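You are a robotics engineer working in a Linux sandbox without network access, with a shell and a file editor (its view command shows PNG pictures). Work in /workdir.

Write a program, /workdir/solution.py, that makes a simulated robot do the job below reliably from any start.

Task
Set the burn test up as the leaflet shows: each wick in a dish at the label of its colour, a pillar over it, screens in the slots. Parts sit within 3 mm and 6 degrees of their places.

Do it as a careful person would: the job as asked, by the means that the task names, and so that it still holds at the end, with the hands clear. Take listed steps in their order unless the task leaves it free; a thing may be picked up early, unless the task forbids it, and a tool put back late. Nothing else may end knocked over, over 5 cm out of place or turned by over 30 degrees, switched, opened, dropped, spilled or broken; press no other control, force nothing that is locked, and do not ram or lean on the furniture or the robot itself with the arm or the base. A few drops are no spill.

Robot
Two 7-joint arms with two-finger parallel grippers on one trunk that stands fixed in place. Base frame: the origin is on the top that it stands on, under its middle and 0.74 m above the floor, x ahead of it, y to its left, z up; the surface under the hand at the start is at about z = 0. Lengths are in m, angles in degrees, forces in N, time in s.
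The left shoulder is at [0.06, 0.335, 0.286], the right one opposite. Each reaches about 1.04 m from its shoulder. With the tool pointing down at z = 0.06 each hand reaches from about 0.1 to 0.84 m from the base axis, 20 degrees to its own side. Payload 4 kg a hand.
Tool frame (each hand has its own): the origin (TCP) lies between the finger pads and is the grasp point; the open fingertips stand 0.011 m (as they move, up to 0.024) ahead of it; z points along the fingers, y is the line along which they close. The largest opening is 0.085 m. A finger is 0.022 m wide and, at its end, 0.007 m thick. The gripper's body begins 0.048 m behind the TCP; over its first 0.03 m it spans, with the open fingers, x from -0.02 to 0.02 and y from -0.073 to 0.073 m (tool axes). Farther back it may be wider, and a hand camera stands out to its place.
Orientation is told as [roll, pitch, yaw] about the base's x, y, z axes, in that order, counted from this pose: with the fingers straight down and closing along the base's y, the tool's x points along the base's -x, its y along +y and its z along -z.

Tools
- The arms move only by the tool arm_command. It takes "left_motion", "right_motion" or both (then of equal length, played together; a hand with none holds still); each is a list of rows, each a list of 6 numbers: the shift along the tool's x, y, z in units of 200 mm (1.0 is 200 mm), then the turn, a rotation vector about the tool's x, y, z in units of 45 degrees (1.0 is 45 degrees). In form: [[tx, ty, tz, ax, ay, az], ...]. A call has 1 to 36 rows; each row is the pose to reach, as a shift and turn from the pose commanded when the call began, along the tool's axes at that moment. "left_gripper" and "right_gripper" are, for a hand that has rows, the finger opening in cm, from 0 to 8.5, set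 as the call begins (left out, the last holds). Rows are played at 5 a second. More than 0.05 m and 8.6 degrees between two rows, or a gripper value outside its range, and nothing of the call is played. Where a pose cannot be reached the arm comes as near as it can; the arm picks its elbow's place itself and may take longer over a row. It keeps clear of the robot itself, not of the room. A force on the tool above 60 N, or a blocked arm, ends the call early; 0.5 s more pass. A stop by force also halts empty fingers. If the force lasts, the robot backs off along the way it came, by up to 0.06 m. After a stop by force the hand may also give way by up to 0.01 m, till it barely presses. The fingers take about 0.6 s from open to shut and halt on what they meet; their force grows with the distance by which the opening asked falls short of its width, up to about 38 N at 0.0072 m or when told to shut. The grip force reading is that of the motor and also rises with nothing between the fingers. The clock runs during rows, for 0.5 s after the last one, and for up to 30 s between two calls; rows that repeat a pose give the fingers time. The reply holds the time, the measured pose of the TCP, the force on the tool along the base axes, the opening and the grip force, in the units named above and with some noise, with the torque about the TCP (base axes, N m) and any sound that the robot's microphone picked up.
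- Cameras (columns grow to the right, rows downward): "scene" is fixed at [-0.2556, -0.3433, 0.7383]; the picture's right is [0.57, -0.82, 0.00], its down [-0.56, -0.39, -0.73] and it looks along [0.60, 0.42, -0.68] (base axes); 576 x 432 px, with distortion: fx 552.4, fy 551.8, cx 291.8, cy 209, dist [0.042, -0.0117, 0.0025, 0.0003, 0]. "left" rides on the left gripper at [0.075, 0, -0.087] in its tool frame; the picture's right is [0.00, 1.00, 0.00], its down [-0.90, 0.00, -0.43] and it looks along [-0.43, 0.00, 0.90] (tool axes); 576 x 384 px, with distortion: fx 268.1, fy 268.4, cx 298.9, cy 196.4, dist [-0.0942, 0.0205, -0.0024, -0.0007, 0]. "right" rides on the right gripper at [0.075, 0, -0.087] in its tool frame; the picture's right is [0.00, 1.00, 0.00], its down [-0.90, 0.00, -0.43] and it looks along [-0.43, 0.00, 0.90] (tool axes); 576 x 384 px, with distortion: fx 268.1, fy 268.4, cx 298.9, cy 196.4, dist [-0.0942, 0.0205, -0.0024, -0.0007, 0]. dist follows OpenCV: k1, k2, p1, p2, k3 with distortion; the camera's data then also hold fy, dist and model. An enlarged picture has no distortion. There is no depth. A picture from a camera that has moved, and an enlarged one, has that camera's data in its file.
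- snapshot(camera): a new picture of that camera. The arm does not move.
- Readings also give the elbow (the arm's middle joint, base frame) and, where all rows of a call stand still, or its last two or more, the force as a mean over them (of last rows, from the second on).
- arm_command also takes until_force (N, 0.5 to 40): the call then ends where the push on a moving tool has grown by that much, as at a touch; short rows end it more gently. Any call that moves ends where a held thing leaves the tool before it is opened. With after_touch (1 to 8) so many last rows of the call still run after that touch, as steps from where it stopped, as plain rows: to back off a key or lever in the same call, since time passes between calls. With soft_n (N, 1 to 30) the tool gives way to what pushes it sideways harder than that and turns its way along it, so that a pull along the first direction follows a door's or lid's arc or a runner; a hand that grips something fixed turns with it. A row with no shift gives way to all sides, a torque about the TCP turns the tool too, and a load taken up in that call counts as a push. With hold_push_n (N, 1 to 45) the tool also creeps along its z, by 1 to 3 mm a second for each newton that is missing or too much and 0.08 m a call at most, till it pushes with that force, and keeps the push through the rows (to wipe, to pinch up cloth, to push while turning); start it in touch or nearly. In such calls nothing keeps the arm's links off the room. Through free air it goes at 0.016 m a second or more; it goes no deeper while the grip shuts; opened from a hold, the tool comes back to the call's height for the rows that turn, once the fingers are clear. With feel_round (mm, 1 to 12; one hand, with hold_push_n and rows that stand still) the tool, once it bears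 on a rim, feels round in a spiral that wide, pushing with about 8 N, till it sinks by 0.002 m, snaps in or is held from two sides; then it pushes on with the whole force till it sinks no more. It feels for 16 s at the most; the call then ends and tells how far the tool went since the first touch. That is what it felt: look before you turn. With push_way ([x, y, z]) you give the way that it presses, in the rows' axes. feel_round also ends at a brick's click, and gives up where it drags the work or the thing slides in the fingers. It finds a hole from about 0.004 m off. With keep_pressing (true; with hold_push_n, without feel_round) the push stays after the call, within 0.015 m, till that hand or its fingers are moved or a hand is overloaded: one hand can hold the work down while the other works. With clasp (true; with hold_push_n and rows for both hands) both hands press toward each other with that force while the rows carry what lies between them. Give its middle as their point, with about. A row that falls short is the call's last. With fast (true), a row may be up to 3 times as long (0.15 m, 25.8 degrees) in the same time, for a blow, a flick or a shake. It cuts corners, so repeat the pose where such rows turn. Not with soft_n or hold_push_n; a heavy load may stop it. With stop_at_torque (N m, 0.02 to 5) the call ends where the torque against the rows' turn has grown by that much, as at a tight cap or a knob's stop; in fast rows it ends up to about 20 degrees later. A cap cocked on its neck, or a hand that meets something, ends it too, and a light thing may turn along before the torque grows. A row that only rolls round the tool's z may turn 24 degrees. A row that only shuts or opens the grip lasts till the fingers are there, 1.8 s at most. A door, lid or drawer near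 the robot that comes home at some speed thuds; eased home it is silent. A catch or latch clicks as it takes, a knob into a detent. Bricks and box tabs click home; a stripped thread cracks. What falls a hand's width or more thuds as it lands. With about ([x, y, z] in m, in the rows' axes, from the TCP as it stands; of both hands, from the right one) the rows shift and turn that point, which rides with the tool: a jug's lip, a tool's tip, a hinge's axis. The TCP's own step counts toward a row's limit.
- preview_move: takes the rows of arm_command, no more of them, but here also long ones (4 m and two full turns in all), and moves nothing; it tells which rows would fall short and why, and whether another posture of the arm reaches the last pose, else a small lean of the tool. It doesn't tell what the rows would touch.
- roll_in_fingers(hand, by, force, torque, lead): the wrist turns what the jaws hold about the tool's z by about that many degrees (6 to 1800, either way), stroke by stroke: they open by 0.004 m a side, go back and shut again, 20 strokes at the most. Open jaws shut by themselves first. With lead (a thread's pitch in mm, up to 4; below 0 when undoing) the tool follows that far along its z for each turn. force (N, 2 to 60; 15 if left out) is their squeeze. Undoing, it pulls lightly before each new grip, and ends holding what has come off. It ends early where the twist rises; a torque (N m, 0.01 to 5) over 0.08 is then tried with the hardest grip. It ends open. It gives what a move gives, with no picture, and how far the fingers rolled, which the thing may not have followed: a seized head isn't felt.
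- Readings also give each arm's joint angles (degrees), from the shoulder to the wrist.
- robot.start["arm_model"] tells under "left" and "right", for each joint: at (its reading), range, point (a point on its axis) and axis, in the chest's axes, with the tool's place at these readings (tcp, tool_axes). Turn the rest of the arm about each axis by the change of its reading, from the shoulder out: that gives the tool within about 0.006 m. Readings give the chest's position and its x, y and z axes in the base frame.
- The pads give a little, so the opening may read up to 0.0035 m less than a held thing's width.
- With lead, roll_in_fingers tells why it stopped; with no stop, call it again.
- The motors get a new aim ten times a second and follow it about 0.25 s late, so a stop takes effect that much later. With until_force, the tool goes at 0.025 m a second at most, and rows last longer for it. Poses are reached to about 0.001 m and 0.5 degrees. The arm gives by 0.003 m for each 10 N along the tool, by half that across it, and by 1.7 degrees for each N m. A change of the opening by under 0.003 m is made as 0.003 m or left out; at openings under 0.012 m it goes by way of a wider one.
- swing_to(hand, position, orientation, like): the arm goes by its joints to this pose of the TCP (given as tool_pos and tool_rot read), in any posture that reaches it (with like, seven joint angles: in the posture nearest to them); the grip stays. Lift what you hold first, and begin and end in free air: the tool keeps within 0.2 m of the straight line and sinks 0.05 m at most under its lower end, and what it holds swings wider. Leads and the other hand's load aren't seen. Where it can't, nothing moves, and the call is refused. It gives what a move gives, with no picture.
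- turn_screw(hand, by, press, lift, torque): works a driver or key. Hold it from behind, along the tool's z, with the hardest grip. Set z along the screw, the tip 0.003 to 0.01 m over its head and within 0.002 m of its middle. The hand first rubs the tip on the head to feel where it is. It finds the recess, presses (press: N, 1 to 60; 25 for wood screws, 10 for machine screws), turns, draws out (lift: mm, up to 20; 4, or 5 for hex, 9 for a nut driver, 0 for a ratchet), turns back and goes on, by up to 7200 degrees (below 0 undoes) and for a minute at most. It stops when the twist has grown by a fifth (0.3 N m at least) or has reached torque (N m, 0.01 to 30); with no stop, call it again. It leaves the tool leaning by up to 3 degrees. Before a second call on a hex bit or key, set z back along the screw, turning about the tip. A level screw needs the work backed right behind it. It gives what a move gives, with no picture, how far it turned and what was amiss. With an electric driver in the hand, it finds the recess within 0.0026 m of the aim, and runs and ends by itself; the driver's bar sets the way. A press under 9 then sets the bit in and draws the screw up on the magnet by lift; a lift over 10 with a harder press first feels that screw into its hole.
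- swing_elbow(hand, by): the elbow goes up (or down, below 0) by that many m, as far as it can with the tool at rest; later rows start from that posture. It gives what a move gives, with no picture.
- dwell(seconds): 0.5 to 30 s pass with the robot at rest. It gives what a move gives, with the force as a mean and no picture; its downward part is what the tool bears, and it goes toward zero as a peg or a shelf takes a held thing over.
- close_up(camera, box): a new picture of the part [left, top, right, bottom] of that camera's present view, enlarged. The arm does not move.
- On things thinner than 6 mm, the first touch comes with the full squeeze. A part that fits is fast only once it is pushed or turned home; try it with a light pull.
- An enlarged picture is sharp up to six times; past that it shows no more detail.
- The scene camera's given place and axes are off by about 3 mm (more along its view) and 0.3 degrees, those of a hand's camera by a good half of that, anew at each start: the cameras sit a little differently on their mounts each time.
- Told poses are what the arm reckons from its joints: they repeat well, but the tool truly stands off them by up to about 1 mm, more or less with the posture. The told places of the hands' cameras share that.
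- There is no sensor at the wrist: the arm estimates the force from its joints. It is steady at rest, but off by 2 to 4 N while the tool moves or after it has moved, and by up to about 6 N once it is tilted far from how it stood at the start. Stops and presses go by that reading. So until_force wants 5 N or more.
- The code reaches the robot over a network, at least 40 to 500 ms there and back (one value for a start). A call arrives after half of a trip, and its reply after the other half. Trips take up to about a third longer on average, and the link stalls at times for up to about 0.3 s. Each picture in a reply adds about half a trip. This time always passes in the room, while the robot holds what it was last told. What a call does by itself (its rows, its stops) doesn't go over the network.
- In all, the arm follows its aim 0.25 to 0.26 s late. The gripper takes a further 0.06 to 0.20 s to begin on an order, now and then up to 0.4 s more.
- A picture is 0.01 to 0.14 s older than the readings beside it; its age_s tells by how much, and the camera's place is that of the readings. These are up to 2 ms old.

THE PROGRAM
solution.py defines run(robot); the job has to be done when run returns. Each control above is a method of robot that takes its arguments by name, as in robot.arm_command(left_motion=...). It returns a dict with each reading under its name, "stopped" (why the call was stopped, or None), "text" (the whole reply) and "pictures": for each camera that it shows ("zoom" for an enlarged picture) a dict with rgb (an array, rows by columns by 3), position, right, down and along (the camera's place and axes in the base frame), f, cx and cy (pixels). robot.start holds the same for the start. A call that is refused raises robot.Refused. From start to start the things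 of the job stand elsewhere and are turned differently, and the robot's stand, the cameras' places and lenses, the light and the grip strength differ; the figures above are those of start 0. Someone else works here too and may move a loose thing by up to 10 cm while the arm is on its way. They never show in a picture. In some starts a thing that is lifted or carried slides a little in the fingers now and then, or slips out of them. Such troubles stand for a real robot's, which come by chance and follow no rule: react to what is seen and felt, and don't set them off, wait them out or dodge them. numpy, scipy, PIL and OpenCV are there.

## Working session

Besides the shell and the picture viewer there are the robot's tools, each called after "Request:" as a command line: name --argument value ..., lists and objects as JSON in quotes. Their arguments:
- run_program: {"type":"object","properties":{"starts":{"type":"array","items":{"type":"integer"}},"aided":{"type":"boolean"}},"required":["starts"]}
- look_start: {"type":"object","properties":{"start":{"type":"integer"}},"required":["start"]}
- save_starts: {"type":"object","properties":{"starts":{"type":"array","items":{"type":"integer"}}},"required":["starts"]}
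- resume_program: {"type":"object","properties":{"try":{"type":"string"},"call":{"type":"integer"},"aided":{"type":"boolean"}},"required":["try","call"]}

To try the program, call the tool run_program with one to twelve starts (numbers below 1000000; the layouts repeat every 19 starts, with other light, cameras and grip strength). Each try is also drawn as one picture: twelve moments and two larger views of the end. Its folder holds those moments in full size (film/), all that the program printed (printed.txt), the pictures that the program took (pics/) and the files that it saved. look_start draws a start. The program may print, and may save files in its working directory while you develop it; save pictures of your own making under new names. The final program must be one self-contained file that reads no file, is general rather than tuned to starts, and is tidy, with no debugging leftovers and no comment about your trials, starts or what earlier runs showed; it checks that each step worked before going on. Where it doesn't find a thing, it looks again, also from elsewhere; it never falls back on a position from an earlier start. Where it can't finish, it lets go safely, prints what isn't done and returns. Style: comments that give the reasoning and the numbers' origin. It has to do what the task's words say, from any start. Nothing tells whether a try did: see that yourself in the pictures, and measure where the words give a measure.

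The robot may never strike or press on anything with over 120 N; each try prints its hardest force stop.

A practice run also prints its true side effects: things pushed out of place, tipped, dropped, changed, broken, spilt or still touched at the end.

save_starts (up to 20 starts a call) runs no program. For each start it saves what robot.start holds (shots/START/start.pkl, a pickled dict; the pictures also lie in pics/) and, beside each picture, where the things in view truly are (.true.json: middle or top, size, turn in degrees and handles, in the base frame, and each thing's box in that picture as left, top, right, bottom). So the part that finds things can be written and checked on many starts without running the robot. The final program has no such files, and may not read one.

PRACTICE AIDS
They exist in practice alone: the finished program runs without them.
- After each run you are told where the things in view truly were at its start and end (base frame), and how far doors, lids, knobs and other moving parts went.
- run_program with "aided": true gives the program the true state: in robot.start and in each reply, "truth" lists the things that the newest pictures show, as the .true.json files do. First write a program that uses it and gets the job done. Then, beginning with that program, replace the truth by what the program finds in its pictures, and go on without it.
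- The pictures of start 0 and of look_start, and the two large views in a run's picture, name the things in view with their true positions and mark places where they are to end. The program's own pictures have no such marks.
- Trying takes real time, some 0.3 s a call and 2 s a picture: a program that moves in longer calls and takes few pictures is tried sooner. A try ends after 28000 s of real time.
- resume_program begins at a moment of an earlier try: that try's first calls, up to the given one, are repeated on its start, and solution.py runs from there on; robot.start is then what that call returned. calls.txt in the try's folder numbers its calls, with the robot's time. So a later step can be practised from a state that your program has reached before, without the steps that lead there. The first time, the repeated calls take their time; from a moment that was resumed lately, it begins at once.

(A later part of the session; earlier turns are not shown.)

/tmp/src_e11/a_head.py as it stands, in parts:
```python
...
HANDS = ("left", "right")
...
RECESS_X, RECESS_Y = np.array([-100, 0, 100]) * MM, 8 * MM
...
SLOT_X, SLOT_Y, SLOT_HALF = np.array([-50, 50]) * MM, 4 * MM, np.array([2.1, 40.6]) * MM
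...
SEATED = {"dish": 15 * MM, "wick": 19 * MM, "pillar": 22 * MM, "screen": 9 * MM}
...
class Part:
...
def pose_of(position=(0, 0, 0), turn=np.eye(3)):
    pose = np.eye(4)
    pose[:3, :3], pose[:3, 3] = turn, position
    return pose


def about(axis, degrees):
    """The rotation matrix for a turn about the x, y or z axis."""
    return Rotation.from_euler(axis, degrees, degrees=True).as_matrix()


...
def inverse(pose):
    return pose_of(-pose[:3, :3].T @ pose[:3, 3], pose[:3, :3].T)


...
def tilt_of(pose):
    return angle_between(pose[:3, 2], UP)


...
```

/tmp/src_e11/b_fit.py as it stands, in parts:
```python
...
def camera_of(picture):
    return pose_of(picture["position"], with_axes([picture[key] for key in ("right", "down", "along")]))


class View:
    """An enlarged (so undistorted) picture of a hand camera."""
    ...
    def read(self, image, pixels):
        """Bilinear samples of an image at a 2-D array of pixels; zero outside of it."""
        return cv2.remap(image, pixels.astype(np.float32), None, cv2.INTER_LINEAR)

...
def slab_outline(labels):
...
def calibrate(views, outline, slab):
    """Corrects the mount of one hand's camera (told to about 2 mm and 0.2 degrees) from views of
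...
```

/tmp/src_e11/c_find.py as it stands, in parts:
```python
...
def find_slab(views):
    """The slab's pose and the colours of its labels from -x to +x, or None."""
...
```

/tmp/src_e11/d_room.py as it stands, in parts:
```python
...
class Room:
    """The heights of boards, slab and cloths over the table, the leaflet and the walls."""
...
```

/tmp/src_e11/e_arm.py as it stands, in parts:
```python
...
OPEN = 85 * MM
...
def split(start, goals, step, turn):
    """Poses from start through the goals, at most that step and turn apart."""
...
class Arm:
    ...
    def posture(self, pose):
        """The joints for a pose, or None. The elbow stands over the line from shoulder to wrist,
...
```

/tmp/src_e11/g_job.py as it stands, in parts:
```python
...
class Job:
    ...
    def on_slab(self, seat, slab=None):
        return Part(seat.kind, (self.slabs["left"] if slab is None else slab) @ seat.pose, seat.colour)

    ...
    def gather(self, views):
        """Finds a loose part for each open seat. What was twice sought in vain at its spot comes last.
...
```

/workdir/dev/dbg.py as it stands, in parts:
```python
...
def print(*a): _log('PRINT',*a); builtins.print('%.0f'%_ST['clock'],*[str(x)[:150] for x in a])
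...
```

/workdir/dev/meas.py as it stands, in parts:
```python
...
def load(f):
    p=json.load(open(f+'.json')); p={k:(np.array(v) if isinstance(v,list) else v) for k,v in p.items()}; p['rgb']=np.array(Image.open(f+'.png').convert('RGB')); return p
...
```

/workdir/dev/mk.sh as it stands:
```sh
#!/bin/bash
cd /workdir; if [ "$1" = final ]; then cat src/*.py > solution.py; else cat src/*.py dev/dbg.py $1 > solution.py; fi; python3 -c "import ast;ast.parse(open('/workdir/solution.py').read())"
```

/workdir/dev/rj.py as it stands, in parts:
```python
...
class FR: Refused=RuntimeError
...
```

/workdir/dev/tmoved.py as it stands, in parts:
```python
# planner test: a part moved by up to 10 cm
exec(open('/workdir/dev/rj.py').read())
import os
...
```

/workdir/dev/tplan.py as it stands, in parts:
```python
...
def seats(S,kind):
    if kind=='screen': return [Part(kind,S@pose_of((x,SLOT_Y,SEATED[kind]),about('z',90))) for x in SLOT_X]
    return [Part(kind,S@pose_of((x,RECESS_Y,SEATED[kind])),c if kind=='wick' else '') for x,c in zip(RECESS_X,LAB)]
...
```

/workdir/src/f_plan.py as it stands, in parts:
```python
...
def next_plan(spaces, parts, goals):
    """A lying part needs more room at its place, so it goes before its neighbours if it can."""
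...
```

```bash
cd /workdir; ls runs/044_start211; cat runs/044_start211/printed.txt; ls runs/044_start211/pics | wc -l; grep -n -v close_up runs/044_start211/calls.txt | sed -n 1,140p | tr '\n' ';'
```

```text
calls.txt
film
film.png
pics
printed.txt
solution.py
Trouble: the left arm was stopped: stopped in row 5 (left hand): the held thing left the tool; the commanded pose is now the measured one
Trouble: the right arm was stopped: stopped in row 6 (right hand): the held thing left the tool; the commanded pose is now the measured one
Trouble: the right arm was stopped: stopped in row 4 (right hand): the held thing left the tool; the commanded pose is now the measured one
Trouble: there is no free way to move a dish
Trouble: there is no free way to move a dish
Trouble: there is no free way to move a dish
Trouble: the dish is not where it was
Trouble: there is no free way to move a dish
Trouble: there is no free way to move a dish
Trouble: the dish is not where it was
Trouble: the dish is not where it was
Trouble: there is no free way to move a dish
Trouble: the dish is not where it was
Trouble: there is no free way to move a dish
Not done: dish, red wick, green wick, blue wick, pillar, pillar, pillar, screen, screen
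728
1:1 1.0 s arm_command;2:2 7.8 s swing_to;3:3 8.6 s arm_command;5:5 10.7 s arm_command;7:7 12.4 s arm_command;9:9 13.9 s arm_command;11:11 16.0 s arm_command;13:13 17.6 s arm_command;15:15 18.7 s arm_command;16:16 19.5 s arm_command;17:17 25.8 s swing_to;18:18 26.6 s arm_command;20:20 29.3 s arm_command;22:22 31.6 s arm_command;24:24 33.1 s arm_command;26:26 35.2 s arm_command;28:28 37.5 s arm_command;30:30 39.8 s arm_command;31:31 51.8 s swing_to;33:33 55.9 s swing_to;35:35 60.8 s swing_to;37:37 66.0 s swing_to;38:38 69.2 s swing_to;40:40 74.2 s swing_to;42:42 78.3 s swing_to;44:44 110.9 s swing_to;45:45 113.6 s swing_to;46:46 114.8 s arm_command;48:48 116.3 s arm_command;49:49 118.9 s arm_command;50:50 120.7 s arm_command;51:51 122.0 s arm_command;52:52 123.6 s arm_command;53:53 125.0 s arm_command;54:54 126.8 s arm_command;55:55 128.7 s arm_command;56:56 130.8 s swing_to;57:57 131.6 s arm_command;59:59 133.7 s arm_command;61:61 135.4 s arm_command;63:63 136.9 s arm_command;65:65 139.0 s arm_command;67:67 140.6 s arm_command;69:69 142.6 s arm_command;70:70 143.4 s arm_command;71:71 145.4 s swing_to;72:72 146.2 s arm_command;74:74 148.1 s arm_command;76:76 149.7 s arm_command;78:78 151.3 s arm_command;80:80 153.4 s arm_command;82:82 155.7 s arm_command;84:84 157.6 s arm_command;85:85 182.6 s swing_to;86:86 183.9 s arm_command;88:88 185.1 s arm_command;89:89 187.7 s arm_command;90:90 189.7 s arm_command;91:91 191.3 s arm_command;92:92 193.1 s arm_command;93:93 194.5 s arm_command;94:94 196.1 s arm_command;95:95 198.6 s arm_command;96:96 202.5 s swing_to;97:97 204.1 s arm_command;99:99 206.7 s arm_command;101:101 209.0 s arm_command;103:103 210.6 s arm_command;105:105 213.2 s arm_command;107:107 215.5 s arm_command;109:109 217.6 s arm_command;110:110 218.6 s arm_command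;111:111 220.8 s swing_to;112:112 221.5 s arm_command;114:114 224.2 s arm_command;116:116 225.8 s arm_command;118:118 228.0 s arm_command;120:120 230.0 s arm_command;122:122 232.3 s arm_command;124:124 234.2 s arm_command;125:125 261.3 s swing_to;126:126 262.5 s arm_command;128:128 263.9 s arm_command;129:129 266.7 s arm_command;130:130 268.7 s arm_command;131:131 269.9 s arm_command;132:132 271.7 s arm_command;133:133 273.2 s arm_command;134:134 274.8 s arm_command;135:135 277.4 s arm_command;136:136 280.2 s swing_to;137:137 281.0 s arm_command;139:139 283.7 s arm_command;141:141 286.0 s arm_command;143:143 287.5 s arm_command;145:145 289.6 s arm_command;147:147 291.9 s arm_command;149:149 294.2 s arm_command;150:150 295.0 s arm_command;151:151 297.3 s swing_to;152:152 298.9 s arm_command;154:154 300.8 s arm_command;156:156 302.3 s arm_command;158:158 304.0 s arm_command;160:160 306.1 s arm_command;162:162 307.6 s arm_command;164:164 308.8 s arm_command;165:165 337.7 s swing_to;166:166 338.9 s arm_command;168:168 340.3 s arm_command;169:169 343.1 s arm_command;170:170 344.9 s arm_command;171:171 349.5 s arm_command;173:173 350.9 s arm_command;175:175 351.9 s arm_command;176:176 354.8 s arm_command;177:177 357.0 s arm_command;178:178 358.3 s arm_command;179:179 360.1 s arm_command;180:180 361.4 s arm_command;181:181 368.2 s swing_to;184:184 373.3 s swing_to;187:187 378.4 s swing_to;190:190 384.5 s swing_to;191:191 385.7 s arm_command;193:193 387.1 s arm_command;194:194 389.7 s arm_command;195:195 391.3 s arm_command;196:196 398.5 s arm_command;198:198 400.6 s arm_command;200:200 401.6 s arm_command;201:201 404.4 s arm_command;202:202 406.0 s arm_command;203:203 407.4 s arm_command;204:204 409.0 s arm_command;205:205 410.1 s arm_command;206:206 417.3 s swing_to;209:209 421.5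 s swing_to;212:212 426.6 s swing_to;215:215 429.2 s arm_command;
```

View /workdir/runs/044_start211/film.png

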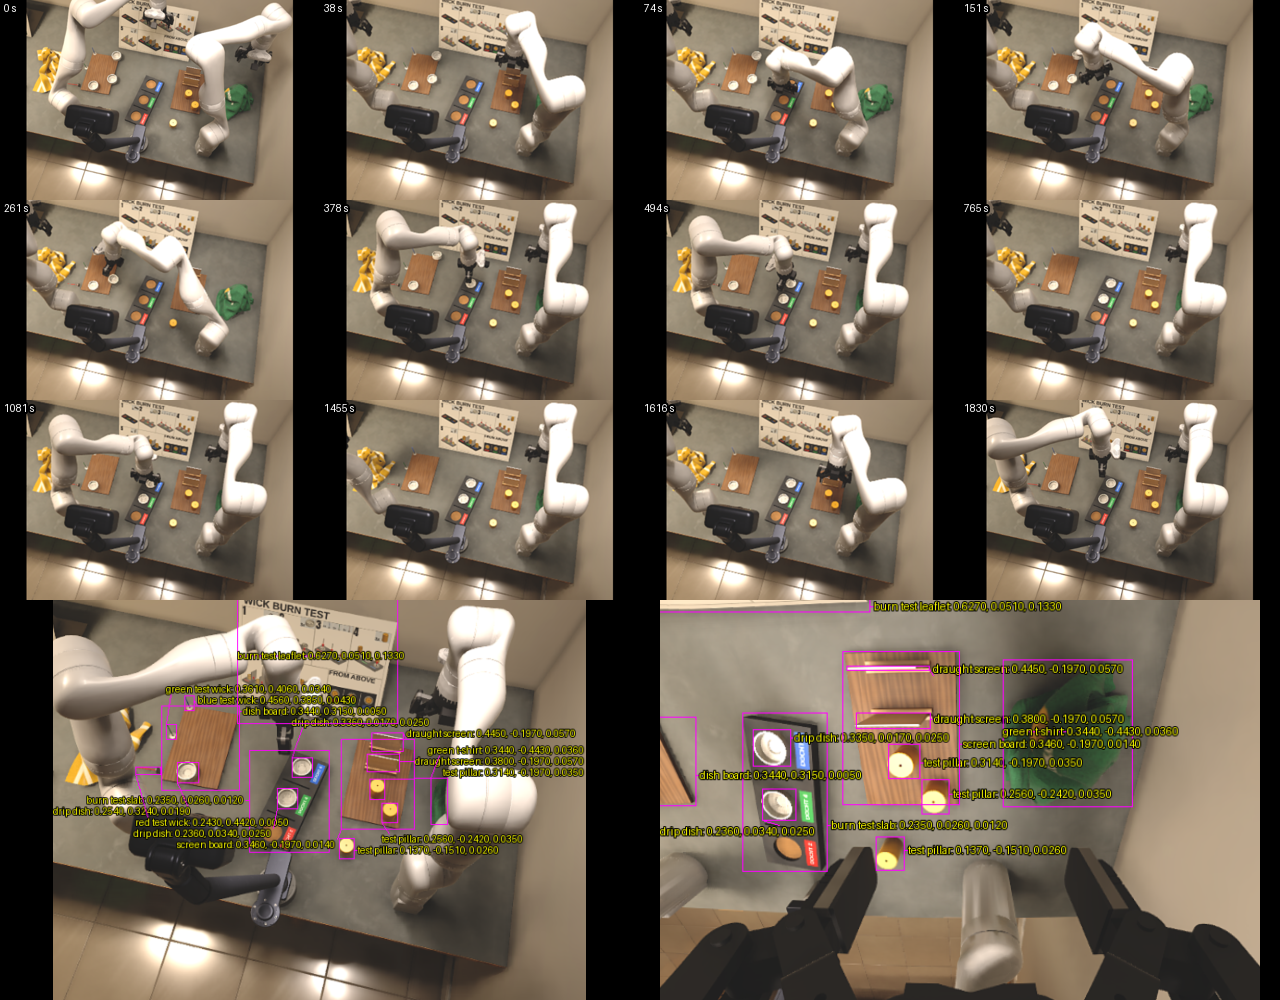

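```bash
cd /workdir; cat dev/dbg.py; dev/mk.sh; grep -n -v close_up runs/044_start211/calls.txt | sed -n 140,175p | tr '\n' ';'; ls runs | grep -E "start(2|21|40|59|78|97|116|135|154|173)$"
```

```text
# ======================= development logging (not part of the solution) =======================
import pickle, time, traceback, builtins
np.set_printoptions(suppress=True, linewidth=200, precision=1)
_LOG=[]; _SHOTS=[]; _ST={'clock':0,'truth':None,'job':None,'tag':''}
def _log(*a): _LOG.append('%6.1f '%_ST['clock']+' '.join(str(x) for x in a))
def _flush():
    open('log.txt','w').write('\n'.join(_LOG)+'\n'); pickle.dump(_SHOTS,open('looks.pkl','wb'))
def _mm(v): return (np.asarray(v)*1000).round(1)
class _Robot:
    def __init__(s,r): s.r=r; s.start=r.start; s.Refused=r.Refused; s.n=0
    def __getattr__(s,k):
        f=getattr(s.r,k)
        def g(**kw):
            s.n+=1
            try: rep=f(**kw)
            except s.r.Refused as e: _log('REFUSED',k,e); raise
            _ST['clock']=rep.get('clock',_ST['clock']); _ST['rep']=rep
            if 'truth' in rep and rep.get('pictures'): _ST['truth']=rep['truth']
            if k=='close_up': _ST['pic']=rep['pictures']['zoom']
            if rep.get('stopped') and 'as much as was asked' not in rep['stopped']: _log('  STOPPED',rep['stopped'][:200])
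            t=rep.get('text','')
            for w in ('thud','sound','click','crack'):
                if w in t and k!='close_up': i=t.index(w); _log('  TEXT',t[max(0,i-60):i+80].replace('\n',' ')); break
            return rep
        return g
def _true(part):
    key={'dish':'drip dish','wick':part.colour+' test wick','pillar':'pillar','screen':'draught'}[part.kind]
    c=[t for t in _ST['truth'] or [] if key in t['name']]
    if not c: return ''
    t=min(c,key=lambda t:gap_between(np.array(t['centre']),part.middle))
    return 'err %s tilt %.1f/%s'%(_mm(part.middle-t['centre']),tilt_of(part.pose),t['tilt'])+(' yaw %.1f/%s'%(np.degrees(np.arctan2(part.pose[1,0],part.pose[0,0])),t['yaw']) if part.kind=='screen' else '')
def _wrap(cls,name,after=None,before=None):
    f=getattr(cls,name)
    def g(self,*a,**k):
        if before: before(self,*a,**k)
        r=f(self,*a,**k)
        if after: after(r,self,*a,**k)
        return r
    setattr(cls,name,g)
def _fol(r,arm,goals,**k):
    goals=list(goals)
    rep=_ST['rep']; e=_mm(arm.tool[:3,3]-goals[-1][:3,3])
    if _ST['tag']!='sweep': _log('   mv#%d'%arm.robot.n,arm.hand[0],_mm(arm.tool[:3,3]),'e',e,'%.1fdeg'%turn_between(arm.tool,goals[-1]),'F',np.array(rep[arm.hand+'_contact_force']),'gap %.1f'%(arm.gap*1000),'q',arm.joints.round().astype(int),'TOUCH' if r and 'asked' in r else r or '')
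_wrap(Arm,'follow',_fol)
_wrap(Arm,'swing',lambda r,arm,pose,like:_log('   swing#%d'%arm.robot.n,arm.hand[0],_mm(pose[:3,3]),'dq %.0f'%np.abs(arm.joints-like).max()))
def _look(v,arm,*a):
    p=dict(_ST['pic']); p['png']=cv2.imencode('.jpg',p.pop('rgb'),[cv2.IMWRITE_JPEG_QUALITY,96])[1]; v.id=len(_SHOTS)
    _SHOTS.append(dict(pic=p,hand=arm.hand,tool=v.tool,gap=arm.gap,mount=arm.mount.copy(),truth=_ST['truth'],tag=_ST['tag'],fits=[]))
_wrap(Arm,'look',_look)
_refit=refit
def refit(part,views,spread,*a,**k):
    r=_refit(part,views,spread,*a,**k)
    if _ST['tag'] not in('sweep','find') and not _ST.get('quiet'):
        _log('  fit v%d'%views[0].id,part.name,'%.2f'%r[1],'moved',_mm(r[0].middle-part.middle),'%.1fdeg'%turn_between(r[0].pose,part.pose),_true(r[0]))
        for v in views: _SHOTS[v.id]['fits'].append((part.kind,part.colour,part.pose.copy(),r[0].pose.copy(),spread,a))
    return r
_in_fingers=in_fingers
def in_fingers(part,view):
    _ST['quiet']=1; r=_in_fingers(part,view); _ST['quiet']=0
    _log('  fit v%d'%view.id,part.name,'%.2f'%r[1],'moved',_mm(r[0].middle-part.middle),'%.1fdeg'%turn_between(r[0].pose,part.pose),_true(r[0]),'HELD')
    _SHOTS[view.id]['fits'].append((part.kind,part.colour,part.pose.copy(),r[0].pose.copy(),None,None)); return r
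_find_parts=find_parts
def find_parts(*a):
    _ST['tag']='find'; r=_find_parts(*a); _ST['tag']=''; return r
_find_strays=find_strays
def find_strays(*a):
    _ST['tag']='find'; r=_find_strays(*a); _ST['tag']=''; _log('  strays',a[0],[(_mm(p.middle).round().tolist(),round(tilt_of(p.pose))) for p in r]); return r
_fit=fit
def fit(outline,pose,views,*a,**k):
    r=_fit(outline,pose,views,*a,**k)
    if _ST['job'] and outline is _ST['job'].outline:
        _log('  slab v%d %.2f n%d'%(views[0].id,score_of(r[1]),len(r[1].points)),_mm(r[0][:3,3]-pose[:3,3]),'%.2fdeg'%turn_between(r[0],pose))
        for v in views: _SHOTS[v.id]['slab']=r[0]
    elif _ST['tag']=='check':
        g=_ST['g']=_ST['seats'].pop(0) if tilt_of(pose)<0.5 else _ST['g']; p=Part(g.kind,r[0],g.colour); q=Part(g.kind,pose,g.colour)
        _log('  fit v%d'%views[0].id,p.name,'%.2f'%score_of(r[1]),'moved',_mm(p.middle-q.middle),'%.1fdeg'%turn_between(p.pose,pose),_true(p),'CHECK n%d'%len(views))
        for v in views: _SHOTS[v.id]['fits'].append((p.kind,p.colour,pose.copy(),r[0].copy(),a[0],a[1:]))
    return r
def _tag(t): return lambda *a,**k:_ST.update(tag=t)
_wrap(Job,'sweep',_tag(''),_tag('sweep'))
def _surv(r,job):
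    _ST['job']=job; _log('SURVEY',[(p.name,_mm(p.middle).round().tolist(),round(tilt_of(p.pose))) for p in job.loose]); _flush()
    pickle.dump(dict(slabs=job.slabs,mounts={a.hand:a.mount for a in job.arms},loose=[(p.kind,p.pose,p.colour) for p in job.loose]),open('state%d.pkl'%job.surveys,'wb'))
_wrap(Job,'survey',_surv)
_wrap(Job,'gather',lambda r,job,*a:(_ST.update(job=job),_log('GATHER',[(p.name,_mm(p.middle).round().tolist(),round(tilt_of(p.pose))) for p in job.loose])))
def _tr(job,plan,seats,*a): seat=seats.get(plan.goal); _ST['tag']=plan.part.name; _log('PLAN',plan.part.name,plan.arm.hand,'lean',plan.lean,'tilt %.0f cost %.1f'%(tilt_of(plan.source),plan.cost),_mm(plan.part.middle),'->',_mm(plan.goal.middle),'' if seat else 'STATION'); _flush()
_wrap(Job,'transfer',None,_tr)
_wrap(Job,'lower',lambda r,*a,**k:_log('  lower -> %.1f'%(r*1000)))
_wrap(Job,'inspect',lambda *a:_ST.update(tag=''),lambda job,seats,*a:(_log('INSPECT',[s.name for s in seats]),_ST.update(tag='check',seats=[job.on_slab(s) for s in seats])))
def print(*a): _log('PRINT',*a); builtins.print('%.0f'%_ST['clock'],*[str(x)[:150] for x in a])
_run=run
def run(robot):
    if 'left' not in robot.start.get('pictures',{}):
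        robot.start['pictures']={h:robot.snapshot(camera=h)['pictures'][h] for h in HANDS}
    try: _run(_Robot(robot))
    except BaseException: _log(traceback.format_exc()); raise
    finally: _flush()
215:215 429.2 s arm_command;216:216 433.4 s swing_to;217:217 434.2 s arm_command;219:219 436.1 s arm_command;221:221 437.7 s arm_command;223:223 439.2 s arm_command;225:225 441.1 s arm_command;227:227 442.9 s arm_command;229:229 444.8 s arm_command;230:230 446.3 s arm_command;231:231 448.4 s swing_to;232:232 449.2 s arm_command;234:234 451.1 s arm_command;236:236 452.6 s arm_command;238:238 454.3 s arm_command;240:240 456.4 s arm_command;242:242 458.7 s arm_command;244:244 461.4 s arm_command;245:245 493.8 s swing_to;249:249 499.1 s swing_to;253:253 504.3 s swing_to;257:257 507.1 s arm_command;258:258 511.1 s swing_to;259:259 511.9 s arm_command;261:261 513.9 s arm_command;263:263 515.6 s arm_command;265:265 517.1 s arm_command;267:267 519.2 s arm_command;269:269 520.9 s arm_command;271:271 522.8 s arm_command;272:272 523.6 s arm_command;273:273 527.3 s swing_to;274:274 528.1 s arm_command;276:276 530.2 s arm_command;278:278 531.9 s arm_command;280:280 533.4 s arm_command;008_start2
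015_start21
027_start59
033_start97
038_start154
039_start173
```

Request:
run_program --starts '[211]'

```text
start 211: the program ran to its end; ended at 933 s after 531 calls; force stops 0; side effects: none; picture: runs/045_start211/film.png
truly, at the start (base frame, m): burn test slab middle [0.235, 0.026, 0.012], turned -10.0 degrees; drip dish middle [0.254, 0.324, 0.019], turned 130.0 degrees; red test wick middle [0.243, 0.442, 0.005], turned 31.0 degrees; test pillar middle [0.137, -0.151, 0.026], turned 150.0 degrees; drip dish middle [0.316, 0.235, 0.019], turned -93.0 degrees; green test wick middle [0.361, 0.406, 0.034], turned -165.0 degrees; test pillar middle [0.256, -0.242, 0.035], turned -90.0 degrees; drip dish middle [0.464, 0.253, 0.019], turned 97.0 degrees; blue test wick middle [0.456, 0.385, 0.043], turned 102.0 degrees; test pillar middle [0.314, -0.197, 0.035], turned -90.0 degrees; draught screen middle [0.38, -0.197, 0.057], turned -90.0 degrees; draught screen middle [0.445, -0.197, 0.057], turned -90.0 degrees; burn test leaflet middle [0.627, 0.051, 0.133], turned -90.0 degrees; green t-shirt middle [0.344, -0.443, 0.036], its own corners (two of the hem, then the upper outer ends) [[0.264, -0.44, 0.003], [0.34, -0.421, 0.002], [0.362, -0.543, 0.001], [0.285, -0.372, 0.003]], the middle of its top edge [0.438, -0.496, 0.002], 18% lying open; screen board middle [0.346, -0.197, 0.014], turned -90.0 degrees
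truly, at the end (base frame, m): burn test slab middle [0.235, 0.026, 0.012], turned -10.0 degrees; drip dish middle [0.236, 0.034, 0.025], turned 120.0 degrees; test pillar middle [0.335, 0.016, 0.048], turned 170.0 degrees; drip dish middle [0.138, 0.051, 0.025], turned -88.0 degrees; green test wick middle [0.236, 0.033, 0.053], turned 124.0 degrees; test pillar middle [0.137, 0.051, 0.048], turned -57.0 degrees; drip dish middle [0.335, 0.016, 0.025], turned 57.0 degrees; blue test wick middle [0.335, 0.016, 0.053], turned 11.0 degrees; test pillar middle [0.236, 0.033, 0.048], turned 35.0 degrees; draught screen middle [0.185, 0.039, 0.057], turned -100.0 degrees; draught screen middle [0.285, 0.021, 0.057], turned -100.0 degrees; yellow tea towel middle [0.332, 0.593, 0.021], its own corners [[0.427, 0.674, 0.001], [0.379, 0.586, 0.001], [0.383, 0.502, 0.001], [0.159, 0.649, 0.001]], 24% lying open; screen board middle [0.345, -0.197, 0.014], turned -90.0 degrees; dish board middle [0.344, 0.315, 0.005], turned -88.0 degrees; matchbox middle [0.162, 0.718, 0.008], turned -87.0 degrees
315 Trouble: the left arm was stopped: stopped in row 26 (left hand): the held thing left the tool; the commanded pose is now the measured one
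451 Trouble: the left arm was stopped: stopped in row 4 (left hand): the held thing left the tool; the commanded pose is now the measured one
700 Trouble: the right arm was stopped: stopped in row 4 (right hand): the held thing left the tool; the commanded pose is now the measured one
933 The burn test is set up.
```

```bash
cd /workdir; grep -E "PLAN|SURVEY|PRINT" runs/045_start211/log.txt | cut -c1-260; for r in 033_start97 038_start154; do echo $r; grep -E "PLAN dish" runs/$r/log.txt; done; tail -5 solution.py
```

```text
  76.1 SURVEY [('dish', [464.0, 253.0, 19.0], 0), ('dish', [254.0, 324.0, 19.0], 0), ('dish', [316.0, 235.0, 18.0], 0), ('blue wick', [456.0, 384.0, 43.0], 0), ('green wick', [361.0, 406.0, 34.0], 0), ('red wick', [243.0, 442.0, 6.0], 97), ('pillar', [137.0, -
  76.1 PLAN dish left lean 0 tilt 0 cost 0.1 [463.6 252.8  18.8] -> [334.6  16.3  25. ] 
 147.4 PLAN dish right lean 0 tilt 0 cost 0.2 [254.  323.9  19. ] -> [236.1  33.5  25. ] 
 191.4 PLAN dish right lean 0 tilt 0 cost 0.2 [316.1 234.8  18.5] -> [137.5  50.6  25. ] 
 231.9 PLAN red wick left lean 60 tilt 97 cost 7.3 [243.2 441.5   6. ] -> [137.5  50.6  53. ] 
 293.3 PLAN blue wick left lean 0 tilt 0 cost 0.1 [456.2 384.5  43. ] -> [334.6  16.3  53. ] 
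 315.2 PRINT Trouble: the left arm was stopped: stopped in row 26 (left hand): the held thing left the tool; the commanded pose is now the measured one
 382.1 SURVEY [('green wick', [360.0, 406.0, 34.0], 0), ('blue wick', [427.0, 146.0, 34.0], 0), ('pillar', [256.0, -242.0, 35.0], 0), ('pillar', [136.0, -150.0, 26.0], 0), ('pillar', [313.0, -196.0, 35.0], 0), ('screen', [444.0, -196.0, 55.0], 2), ('screen', [
 382.1 PLAN blue wick left lean 0 tilt 0 cost 0.1 [426.9 146.   34. ] -> [334.6  16.3  53. ] 
 433.6 PLAN green wick left lean 0 tilt 0 cost 0.5 [360.4 406.4  34. ] -> [236.1  33.5  53. ] 
 451.1 PRINT Trouble: the left arm was stopped: stopped in row 4 (left hand): the held thing left the tool; the commanded pose is now the measured one
 520.0 SURVEY [('green wick', [361.0, 406.0, 34.0], 0), ('pillar', [255.0, -242.0, 35.0], 0), ('pillar', [137.0, -150.0, 26.0], 0), ('pillar', [314.0, -196.0, 35.0], 0), ('screen', [379.0, -196.0, 55.0], 1), ('screen', [444.0, -196.0, 55.0], 2)]
 520.0 PLAN green wick left lean 0 tilt 0 cost 0.5 [361.4 406.4  34. ] -> [236.1  33.5  53. ] 
 571.3 PLAN pillar left lean 0 tilt 0 cost 0.1 [ 136.6 -150.5   26. ] -> [334.6  16.3  48. ] 
 621.1 PLAN pillar left lean 10 tilt 0 cost 0.5 [ 313.5 -196.4   35. ] -> [236.1  33.5  48. ] 
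 677.7 PLAN pillar right lean 20 tilt 0 cost 0.8 [ 255.2 -241.6   35. ] -> [137.5  50.6  48. ] 
 700.1 PRINT Trouble: the right arm was stopped: stopped in row 4 (right hand): the held thing left the tool; the commanded pose is now the measured one
 752.7 SURVEY [('pillar', [251.0, -239.0, 35.0], 0), ('screen', [379.0, -196.0, 56.0], 1), ('screen', [445.0, -196.0, 55.0], 2)]
 752.7 PLAN pillar right lean 20 tilt 0 cost 0.8 [ 250.6 -238.8   35. ] -> [137.5  50.6  48. ] 
 805.8 PLAN screen right lean 0 tilt 2 cost 0.4 [ 444.7 -195.7   55.1] -> [284.6  20.9  56.5] 
 857.3 PLAN screen right lean 0 tilt 1 cost 0.5 [ 379.  -196.3   55.8] -> [186.1  38.1  56.5] 
 933.2 PRINT The burn test is set up.
033_start97
  81.5 PLAN dish left lean 0 tilt 0 cost 0.1 [463.9 252.3  18.7] -> [334.7  15.7  25. ] 
 161.0 PLAN dish right lean 0 tilt 0 cost 0.2 [254.3 323.5  19. ] -> [236.2  32.9  25. ] 
 206.7 PLAN dish right lean 0 tilt 0 cost 0.2 [316.5 234.4  18.6] -> [137.7  50.1  25. ] 
038_start154
  91.6 PLAN dish left lean 0 tilt 0 cost 0.1 [462.8 253.3  18.8] -> [333.9  17.1  25. ] 
 175.3 PLAN dish right lean 0 tilt 0 cost 0.2 [253.3 324.2  19. ] -> [235.4  34.1  25. ] 
 229.2 PLAN dish right lean 0 tilt 0 cost 0.2 [315.5 235.2  19.1] -> [136.8  51.1  25. ] 
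    if 'left' not in robot.start.get('pictures',{}):
        robot.start['pictures']={h:robot.snapshot(camera=h)['pictures'][h] for h in HANDS}
    try: _run(_Robot(robot))
    except BaseException: _log(traceback.format_exc()); raise
    finally: _flush()
```

```bash
cd /workdir; cat dev/rj.py dev/tv.py; ls runs/044_start211/pics | head -30; cat runs/044_start211/pics/$(ls runs/044_start211/pics | grep json | sed -n 5p)
```

```text
# rebuild a Job from a run
exec(open('/workdir/dev/tv.py').read())
class FR: Refused=RuntimeError
def rejob(run,n,filled,lay=None):
    s=int(run.split('start')[1])%19
    r=FR(); r.start=pickle.load(open(f'/workdir/shots/{s}/start.pkl','rb')); job=Job(r)
    for a in job.arms: a.tool=a.aim=a.park; a.joints=a.posture(a.park)
    V=looks(run,True); st=pickle.load(open(f'/workdir/runs/{run}/state{n}.pkl','rb')); st1=pickle.load(open(sorted(__import__('glob').glob(f'/workdir/runs/{run}/state?.pkl'))[0],'rb'))
    sw=[v for v in V if v.s['tag']=='sweep']; job.sweeps=[sw[i:i+12] for i in range(0,len(sw),12)]; job.V=V
    job.slabs=st['slabs']; job.room=Room(sw[:12],st1['slabs']['left'],[a.column() for a in job.arms]); job.outline=slab_outline(LAB)
    job.room.furnish(job.slabs['left'],[Part(*p) for p in st1['loose']])
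    job.loose=[Part(*p) for p in st['loose']]; job.room.furnish(job.slabs['left'],job.loose)
    job.seats=[Part(kind,pose_of((x,RECESS_Y,SEATED[kind])),c if kind=='wick' else '') for kind in ('dish','wick','pillar') for x,c in zip(RECESS_X,LAB)]
    job.seats+=[Part('screen',pose_of((x,SLOT_Y,SEATED['screen']),about('z',90))) for x in SLOT_X]
    job.filled={job.seats[i] for i in filled}
    return job
def plan(job,kind):
    goals=[job.on_slab(s) for s in job.open_seats(kind)]; parts=[p for p in job.loose if p.kind==kind]
    sp=lambda part:[job.space(a,part) for a in job.arms]
    return sp,parts,goals
# offline helpers on top of src
import glob,time,sys
exec(open('/workdir/dev/meas.py').read())
for f in sorted(glob.glob('/workdir/src/[a-g]_*.py')): exec(compile(open(f).read(),f,'exec'))
def toolpose(v): return pose_of(v['pos'],Rotation.from_euler('xyz',v['rot'],degrees=True).as_matrix()@TOOL_DOWN)
def mkviews(d,mounts=None):
    mounts=mounts or {h:np.eye(4) for h in HANDS}; out=[]
    for v in d['views']:
        w=View(v['pic'],v['hand'],toolpose(v),v['gap'],mounts[v['hand']]); w.tag=v['tag']; w.rgb=v['pic']['rgb']; w.truth=v.get('truth'); w.gap=v['gap']; out.append(w)
    return out,mounts
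def trueslab(T):
    t=[t for t in T if 'slab' in t['name']][0]; return pose_of([*t['centre'][:2],0],about('z',t['yaw']))
def yaw(P): return np.degrees(np.arctan2(P[1,0],P[0,0]))
def draw(view,outline,pose,im=None,k=1,hidden_by=()):
    im=cv2.resize(view.rgb,None,fx=k,fy=k,interpolation=cv2.INTER_CUBIC) if im is None else im
    e=find_edges(outline,pose,view,0,hidden_by)
    if len(e.points):
        for p,s in zip(view.project(e.points)[0],e.support()): cv2.circle(im,tuple(np.rint(((p+0.5)*k-0.5)*8).astype(int)),8,(0,255,255) if s>0.5 else (255,0,255),-1,cv2.LINE_AA,3)
    return im
LAB=('red','green','blue')
def calib(s):
    d=survey(s); V,M=mkviews(d); S=trueslab(d['truth']); P={}
    for h in HANDS: P[h]=calibrate([v for v in V if v.hand==h and v.tag in('cal','wide')],slab_outline(LAB),S)
    return d,V,M,P
KIND={'drip dish':'dish','wick':'wick','pillar':'pillar','draught':'screen'}
def trueparts(T):
    out=[]
    for t in T:
        for k,kind in KIND.items():
            if k in t['name']:
                R=about('z',t['yaw']) if kind=='screen' else np.eye(3)
                p=Part(kind,pose_of(np.array(t['centre'])-UP*HEIGHT[kind]/2,R),t['name'].split()[0] if kind=='wick' else ''); p.t=t; out.append(p)
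    return out
def crop(view,outline,pose,size=400,pad=1.25,hidden_by=()):
    s=outline(place(inverse(pose),view.camera[:3,3])); uv=view.project(place(pose,s[:,:3]))[0]
    c=(uv.min(0)+uv.max(0))/2; r=max((uv.max(0)-uv.min(0)).max()/2*pad,20); k=size/2/r
    A=np.array([[k,0,size/2-k*c[0]],[0,k,size/2-k*c[1]]]); im=cv2.warpAffine(view.rgb,A,(size,size),flags=cv2.INTER_CUBIC)
    e=find_edges(outline,pose,view,0,hidden_by)
    if len(e.points):
        for p,s in zip(view.project(e.points)[0],e.support()): cv2.circle(im,tuple(np.rint((A[:,:2]@p+A[:,2])*8).astype(int)),9,(0,255,255) if s>0.5 else (255,0,255),-1,cv2.LINE_AA,3)
    return im
def looks(run,only=False):
    L=pickle.load(open(f'/workdir/runs/{run}/looks.pkl','rb')); out=[]
    for i,s in enumerate(L):
        if only and s['tag']!='sweep': continue
        p=s['pic']; p['rgb']=cv2.imdecode(p.pop('png'),1); v=View(p,s['hand'],s['tool'],s['gap'],s['mount']); v.rgb=p['rgb']; v.s=s; v.id=i; v.gap=s['gap']; out.append(v)
    return out
def show(v,k=1,which=3):
    im=cv2.resize(v.rgb,None,fx=k,fy=k,interpolation=cv2.INTER_CUBIC)
    for f in v.s['fits']: draw(v,outline_of(Part(f[0],f[which],f[1])),f[which],im,k)
    if 'slab' in v.s: draw(v,slab_outline(LAB),v.s['slab'],im,k)
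    return lab(im,'%d'%v.id)
000_left.json
000_left.png
000_right.json
000_right.png
000_scene.json
000_scene.png
005_zoom.json
005_zoom.png
007_zoom.json
007_zoom.png
009_zoom.json
009_zoom.png
012_zoom.json
012_zoom.png
014_zoom.json
014_zoom.png
016_zoom.json
016_zoom.png
023_zoom.json
023_zoom.png
025_zoom.json
025_zoom.png
028_zoom.json
028_zoom.png
030_zoom.json
030_zoom.png
032_zoom.json
032_zoom.png
035_zoom.json
035_zoom.png
{"position": [0.5153, 0.2997, 0.4079], "right": [0.0007, -1.0, -0.0034], "down": [-0.9016, -0.0021, 0.4325], "along": [-0.4325, 0.0027, -0.9016], "f": 375.6, "cx": 286.9, "cy": 299.7, "age_s": 0.042}
```

Request:
resume_program --try "044_start211" --call 215

```text
start 211: the program ran to its end; ended at 1420 s after 553 calls; force stops 0; side effects: none; picture: runs/046_start211/film.png
truly, at the start (base frame, m): burn test slab middle [0.235, 0.026, 0.012], turned -10.0 degrees; drip dish middle [0.254, 0.324, 0.019], turned 130.0 degrees; red test wick middle [0.243, 0.442, 0.005], turned 31.0 degrees; test pillar middle [0.137, -0.151, 0.026], turned 150.0 degrees; drip dish middle [0.316, 0.235, 0.019], turned -93.0 degrees; green test wick middle [0.361, 0.406, 0.034], turned -165.0 degrees; test pillar middle [0.256, -0.242, 0.035], turned -90.0 degrees; drip dish middle [0.464, 0.253, 0.019], turned 97.0 degrees; blue test wick middle [0.456, 0.385, 0.043], turned 102.0 degrees; test pillar middle [0.314, -0.197, 0.035], turned -90.0 degrees; draught screen middle [0.38, -0.197, 0.057], turned -90.0 degrees; draught screen middle [0.445, -0.197, 0.057], turned -90.0 degrees; burn test leaflet middle [0.627, 0.051, 0.133], turned -90.0 degrees; green t-shirt middle [0.344, -0.443, 0.036], its own corners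 (two of the hem, then the upper outer ends) [[0.264, -0.44, 0.003], [0.34, -0.421, 0.002], [0.362, -0.543, 0.001], [0.285, -0.372, 0.003]], the middle of its top edge [0.438, -0.496, 0.002], 18% lying open; screen board middle [0.346, -0.197, 0.014], turned -90.0 degrees
truly, at the end (base frame, m): burn test slab middle [0.235, 0.026, 0.012], turned -10.0 degrees; drip dish middle [0.138, 0.051, 0.025], turned 121.0 degrees; red test wick middle [0.138, 0.051, 0.053], turned 18.0 degrees; test pillar middle [0.336, 0.016, 0.048], turned 170.0 degrees; drip dish middle [0.335, 0.017, 0.025], turned -162.0 degrees; green test wick middle [0.237, 0.033, 0.053], turned 125.0 degrees; test pillar middle [0.138, 0.052, 0.048], turned -55.0 degrees; drip dish middle [0.237, 0.034, 0.025], turned 175.0 degrees; blue test wick middle [0.335, 0.017, 0.053], turned 88.0 degrees; test pillar middle [0.237, 0.033, 0.048], turned 35.0 degrees; draught screen middle [0.189, 0.038, 0.056], turned -100.0 degrees; draught screen middle [0.286, 0.021, 0.057], turned -100.0 degrees; yellow tea towel middle [0.332, 0.593, 0.021], its own corners [[0.427, 0.674, 0.001], [0.379, 0.586, 0.001], [0.383, 0.502, 0.001], [0.159, 0.649, 0.001]], 24% lying open; screen board middle [0.345, -0.197, 0.014], turned -90.0 degrees; dish board middle [0.344, 0.315, 0.005], turned -88.0 degrees; matchbox middle [0.162, 0.718, 0.008], turned -87.0 degrees
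671 Trouble: the left arm was stopped: stopped in row 6 (left hand): the held thing left the tool; the commanded pose is now the measured one
774 Trouble: the left arm was stopped: stopped in row 16 (left hand): the held thing left the tool; the commanded pose is now the measured one
881 Trouble: the right arm was stopped: stopped in row 16 (right hand): the held thing left the tool; the commanded pose is now the measured one
1241 Trouble: the right arm was stopped: stopped in row 5 (right hand): the held thing left the tool; the commanded pose is now the measured one
1420 The burn test is set up.
```

```bash
cd /workdir; grep -E "PLAN|SURVEY|PRINT" runs/046_start211/log.txt | cut -c1-200 | head -8; ls runs/044_start211/pics | grep png | tr '\n' ' ' | cut -c1-2500; echo; grep close_up runs/044_start211/calls.txt | cut -d' ' -f1 | tr '\n' ' ' | cut -c1-700; ls shots/2 shots | head -40
```

```text
 548.2 SURVEY [('dish', [254.0, 324.0, 19.0], 0), ('blue wick', [456.0, 385.0, 43.0], 0), ('green wick', [360.0, 406.0, 34.0], 0), ('red wick', [243.0, 441.0, 6.0], 97), ('pillar', [137.0, -150.0, 26.
 548.2 PLAN dish right lean 0 tilt 0 cost 0.3 [253.9 323.7  19. ] -> [137.4  50.5  25. ] 
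 591.5 PLAN red wick left lean 60 tilt 97 cost 7.4 [243.1 441.3   6. ] -> [137.4  50.5  53. ] 
 652.6 PLAN blue wick left lean 0 tilt 0 cost 0.1 [455.9 384.6  42.6] -> [334.4  16.2  53. ] 
 670.9 PRINT Trouble: the left arm was stopped: stopped in row 6 (left hand): the held thing left the tool; the commanded pose is now the measured one
 737.2 SURVEY [('green wick', [360.0, 406.0, 34.0], 0), ('blue wick', [507.0, 386.0, 7.0], 96), ('pillar', [256.0, -241.0, 35.0], 0), ('pillar', [136.0, -150.0, 26.0], 0), ('pillar', [314.0, -196.0, 3
 737.2 PLAN blue wick left lean -80 tilt 96 cost 0.8 [507.  386.4   7. ] -> [274.  282.   16.3] STATION
 774.5 PRINT Trouble: the left arm was stopped: stopped in row 16 (left hand): the held thing left the tool; the commanded pose is now the measured one
000_left.png 000_right.png 000_scene.png 005_zoom.png 007_zoom.png 009_zoom.png 012_zoom.png 014_zoom.png 016_zoom.png 023_zoom.png 025_zoom.png 028_zoom.png 030_zoom.png 032_zoom.png 035_zoom.png 039_zoom.png 041_zoom.png 044_zoom.png 048_zoom.png 051_zoom.png 053_zoom.png 058_zoom.png 071_zoom.png 074_zoom.png 076_zoom.png 078_zoom.png 080_zoom.png 082_zoom.png 088_zoom.png 090_zoom.png 092_zoom.png 095_zoom.png 097_zoom.png 099_zoom.png 104_zoom.png 117_zoom.png 119_zoom.png 121_zoom.png 123_zoom.png 125_zoom.png 128_zoom.png 133_zoom.png 135_zoom.png 137_zoom.png 140_zoom.png 142_zoom.png 144_zoom.png 149_zoom.png 161_zoom.png 163_zoom.png 165_zoom.png 167_zoom.png 169_zoom.png 171_zoom.png 177_zoom.png 179_zoom.png 181_zoom.png 183_zoom.png 185_zoom.png 188_zoom.png 193_zoom.png 198_zoom.png 200_zoom.png 209_zoom.png 210_zoom.png 212_zoom.png 213_zoom.png 216_zoom.png 217_zoom.png 220_zoom.png 226_zoom.png 228_zoom.png 236_zoom.png 237_zoom.png 240_zoom.png 241_zoom.png 243_zoom.png 244_zoom.png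 248_zoom.png 250_zoom.png 252_zoom.png 254_zoom.png 256_zoom.png 258_zoom.png 264_zoom.png 266_zoom.png 268_zoom.png 270_zoom.png 272_zoom.png 274_zoom.png 278_zoom.png 279_zoom.png 280_zoom.png 282_zoom.png 283_zoom.png 284_zoom.png 286_zoom.png 287_zoom.png 288_zoom.png 292_zoom.png 294_zoom.png 296_zoom.png 298_zoom.png 300_zoom.png 303_zoom.png 308_zoom.png 310_zoom.png 312_zoom.png 314_zoom.png 316_zoom.png 318_zoom.png 322_zoom.png 324_zoom.png 326_zoom.png 328_zoom.png 330_zoom.png 333_zoom.png 335_zoom.png 337_zoom.png 341_zoom.png 342_zoom.png 343_zoom.png 345_zoom.png 346_zoom.png 347_zoom.png 349_zoom.png 350_zoom.png 351_zoom.png 355_zoom.png 357_zoom.png 359_zoom.png 362_zoom.png 364_zoom.png 366_zoom.png 371_zoom.png 373_zoom.png 375_zoom.png 377_zoom.png 379_zoom.png 381_zoom.png 385_zoom.png 387_zoom.png 389_zoom.png 391_zoom.png 393_zoom.png 396_zoom.png 398_zoom.png 400_zoom.png 404_zoom.png 405_zoom.png 406_zoom.png 408_zoom.png 409_zoom.png 410_zoom.png 412_zoom.png 413_zoom.png 414_zoom.png 418_zoom.png 423_zoom.png 425_zoom.png 427_zoom.png 429_zoom.png 431_zoom.png 433_zoom.png 438_zoom.png 440_zoom.png 442_zoom.png 444_zoom.png 446_zoom.png 448_zoom.png 452_zoom.png 454_zoom.png 456_zoom.png 458_zoom.png 460_zoom.png 463_zoom.png 465_zoom.png 467_zoom.png 471_zoom.png 472_zoom.png 473_zoom.png 475_zoom.png 476_zoom.png 477_zoom.png 479_zoom.png 480_zoom.png 481_zoom.png 485_zoom.png 487_zoom.png 489_zoom.png 491_zoom.png 493_zoom.png 49

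4 6 8 10 12 14 19 21 23 25 27 29 32 34 36 39 41 43 47 58 60 62 64 66 68 73 75 77 79 81 83 87 98 100 102 104 106 108 113 115 117 119 121 123 127 138 140 142 144 146 148 153 155 157 159 161 163 167 172 174 182 183 185 186 188 189 192 197 199 207 208 210 211 213 214 218 220 222 224 226 228 233 235 237 239 241 243 246 247 248 250 251 252 254 255 256 260 262 264 266 268 270 275 277 279 281 283 285 288 290 292 294 296 299 301 303 306 307 308 310 311 312 314 315 316 320 322 324 326 328 330 335 337 339 341 343 345 348 350 352 354 356 359 361 363 366 367 368 370 371 372 374 375 376 380 384 386 388 390 392 394 399 401 403 405 407 409 412 414 416 418 420 423 425 427 430 431 432 434 435 436 438 439 440 
shots:
0
1
10
11
12
13
14
15
16
17
18
2
3
4
5
6
7
8
9

shots/2:
pics
start.pkl
```

```bash
cd /workdir; cat > /tmp/r211.py <<'E'
exec(open('/workdir/dev/rj.py').read())
import json
from PIL import Image
run='/workdir/runs/044_start211'
calls=[int(l.split()[0]) for l in open(run+'/calls.txt') if 'close_up' in l]
files=sorted(glob.glob(run+'/pics/*_zoom.png'),key=lambda f:int(f.split('/')[-1].split('_')[0]))
print(len(calls),len(files))
r=FR(); r.start=pickle.load(open('/workdir/shots/2/start.pkl','rb'))
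for h in HANDS:
    j=json.load(open(run+f'/pics/000_{h}.json')); r.start['pictures'][h].update({k:j[k] for k in ('position','right','down','along','f','cx','cy')})
job=Job(r); A=dict(zip(HANDS,job.arms))
def view(call,hand):
    f=files[calls.index(call)]; p=json.load(open(f[:-3]+'json')); p['rgb']=np.array(Image.open(f).convert('RGB'))
    v=View(p,hand,camera_of(p)@inverse(A[hand].eye),OPEN,A[hand].mount); v.rgb=p['rgb']; return v
def sweep(first):
    i=calls.index(first); out=[]
    for c in calls[i:i+12]:
        p=json.load(open(files[calls.index(c)][:-3]+'json')); out.append(view(c,'left' if p['position'][1]>0.17 else 'right'))
    return out
V=sweep(4); print([(v.hand[0],(v.tool[:3,3]*1000).round().tolist()) for v in V])
slab,labels=find_slab(V)
job.room,job.outline=Room(V,slab,map(Arm.column,job.arms)),slab_outline(labels)
job.seats=[Part(kind,pose_of((x,RECESS_Y,SEATED[kind])),c if kind=='wick' else '') for kind in ('dish','wick','pillar') for x,c in zip(RECESS_X,labels)]
job.seats+=[Part('screen',pose_of((x,SLOT_Y,SEATED['screen']),about('z',90))) for x in SLOT_X]
for h,cs in (('left',(32,34,36)),('right',(39,41,43))):
    job.slabs[h]=calibrate([v for v in V if v.hand==h]+[view(c,h) for c in cs],job.outline,slab)
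def sh(t): print(t,[(p.name,(p.middle*1000).round().tolist(),round(tilt_of(p.pose))) for p in job.loose])
job.gather(V); sh(4)
for c in (58,98,138): job.gather(sweep(c)); sh(c)
job.filled={job.seats[1],job.seats[2]}
for a in job.arms: a.tool=a.aim=a.park; a.joints=a.posture(a.park)
for c in (218,260,299):
    job.gather(sweep(c)); sh(c)
    p=next_plan(job.spaces,[p for p in job.loose if p.kind=='dish'],[job.on_slab(job.seats[0])])
    print(p and (p.arm.hand,p.lean,p.cost))
import dill
E
sed -i '/import dill/d' /tmp/r211.py; time python3 /tmp/r211.py
```

```text
361 361
[('l', [440.0, 524.0, 348.0]), ('l', [440.0, 343.0, 348.0]), ('l', [330.0, 303.0, 347.0]), ('l', [219.0, 343.0, 347.0]), ('l', [219.0, 524.0, 347.0]), ('l', [330.0, 564.0, 348.0]), ('r', [417.0, -116.0, 282.0]), ('r', [418.0, 62.0, 284.0]), ('r', [308.0, 122.0, 282.0]), ('r', [198.0, 83.0, 283.0]), ('r', [198.0, -97.0, 283.0]), ('r', [307.0, -136.0, 283.0])]
4 [('dish', [464.0, 253.0, 19.0], 0), ('dish', [254.0, 324.0, 19.0], 0), ('dish', [316.0, 235.0, 19.0], 0), ('blue wick', [456.0, 385.0, 43.0], 0), ('green wick', [361.0, 406.0, 34.0], 0), ('red wick', [243.0, 441.0, 6.0], 97), ('pillar', [256.0, -242.0, 35.0], 0), ('pillar', [137.0, -151.0, 26.0], 0), ('pillar', [314.0, -197.0, 35.0], 0), ('screen', [379.0, -196.0, 55.0], 2), ('screen', [445.0, -196.0, 55.0], 2)]
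58 [('dish', [469.0, 252.0, 19.0], 21), ('dish', [254.0, 324.0, 18.0], 0), ('dish', [316.0, 235.0, 18.0], 0), ('blue wick', [456.0, 385.0, 43.0], 0), ('green wick', [360.0, 406.0, 34.0], 0), ('red wick', [243.0, 442.0, 6.0], 97), ('pillar', [137.0, -150.0, 26.0], 0), ('pillar', [256.0, -241.0, 35.0], 0), ('pillar', [314.0, -196.0, 35.0], 0), ('screen', [380.0, -196.0, 56.0], 2), ('screen', [445.0, -195.0, 56.0], 2)]
98 [('dish', [468.0, 252.0, 19.0], 21), ('dish', [316.0, 230.0, 19.0], 21), ('dish', [254.0, 324.0, 19.0], 0), ('blue wick', [456.0, 385.0, 42.0], 0), ('green wick', [361.0, 406.0, 34.0], 0), ('red wick', [243.0, 441.0, 6.0], 97), ('pillar', [137.0, -151.0, 26.0], 0), ('pillar', [255.0, -242.0, 35.0], 0), ('pillar', [314.0, -197.0, 35.0], 0), ('screen', [377.0, -197.0, 55.0], 1), ('screen', [444.0, -196.0, 56.0], 2)]
138 [('dish', [468.0, 252.0, 19.0], 21), ('dish', [317.0, 228.0, 18.0], 19), ('dish', [254.0, 324.0, 18.0], 0), ('blue wick', [456.0, 385.0, 42.0], 0), ('green wick', [361.0, 406.0, 34.0], 0), ('red wick', [243.0, 441.0, 6.0], 97), ('pillar', [256.0, -242.0, 35.0], 0), ('pillar', [137.0, -151.0, 26.0], 0), ('pillar', [314.0, -197.0, 35.0], 0), ('screen', [379.0, -196.0, 55.0], 1), ('screen', [445.0, -196.0, 55.0], 3)]
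218 [('dish', [254.0, 324.0, 19.0], 0), ('blue wick', [456.0, 385.0, 43.0], 0), ('green wick', [360.0, 407.0, 34.0], 0), ('red wick', [243.0, 442.0, 6.0], 97), ('pillar', [137.0, -150.0, 26.0], 0), ('pillar', [256.0, -241.0, 35.0], 0), ('pillar', [314.0, -196.0, 35.0], 0), ('screen', [445.0, -195.0, 56.0], 2), ('screen', [380.0, -196.0, 56.0], 2)]
('right', -10, np.float64(0.920395046337374))
260 [('dish', [254.0, 324.0, 19.0], 0), ('blue wick', [456.0, 384.0, 43.0], 0), ('green wick', [361.0, 406.0, 34.0], 0), ('red wick', [243.0, 441.0, 6.0], 97), ('pillar', [255.0, -242.0, 35.0], 0), ('pillar', [137.0, -151.0, 26.0], 0), ('pillar', [314.0, -197.0, 35.0], 0), ('screen', [378.0, -197.0, 56.0], 1), ('screen', [444.0, -196.0, 56.0], 2)]
('right', -10, np.float64(1.0523704566893064))
299 [('dish', [-24.0, 214.0, 27.0], 48), ('pillar', [136.0, -150.0, 26.0], 0), ('pillar', [256.0, -241.0, 35.0], 0)]
('right', 50, np.float64(1.458314549498037))
real	3m35.849s
user	4m15.653s
sys	0m4.540s
```

Request:
save_starts --starts '[211]'

```text
shots/211: start.pkl, pics/000_scene.true.json, pics/000_right.true.json, pics/000_left.true.json
```

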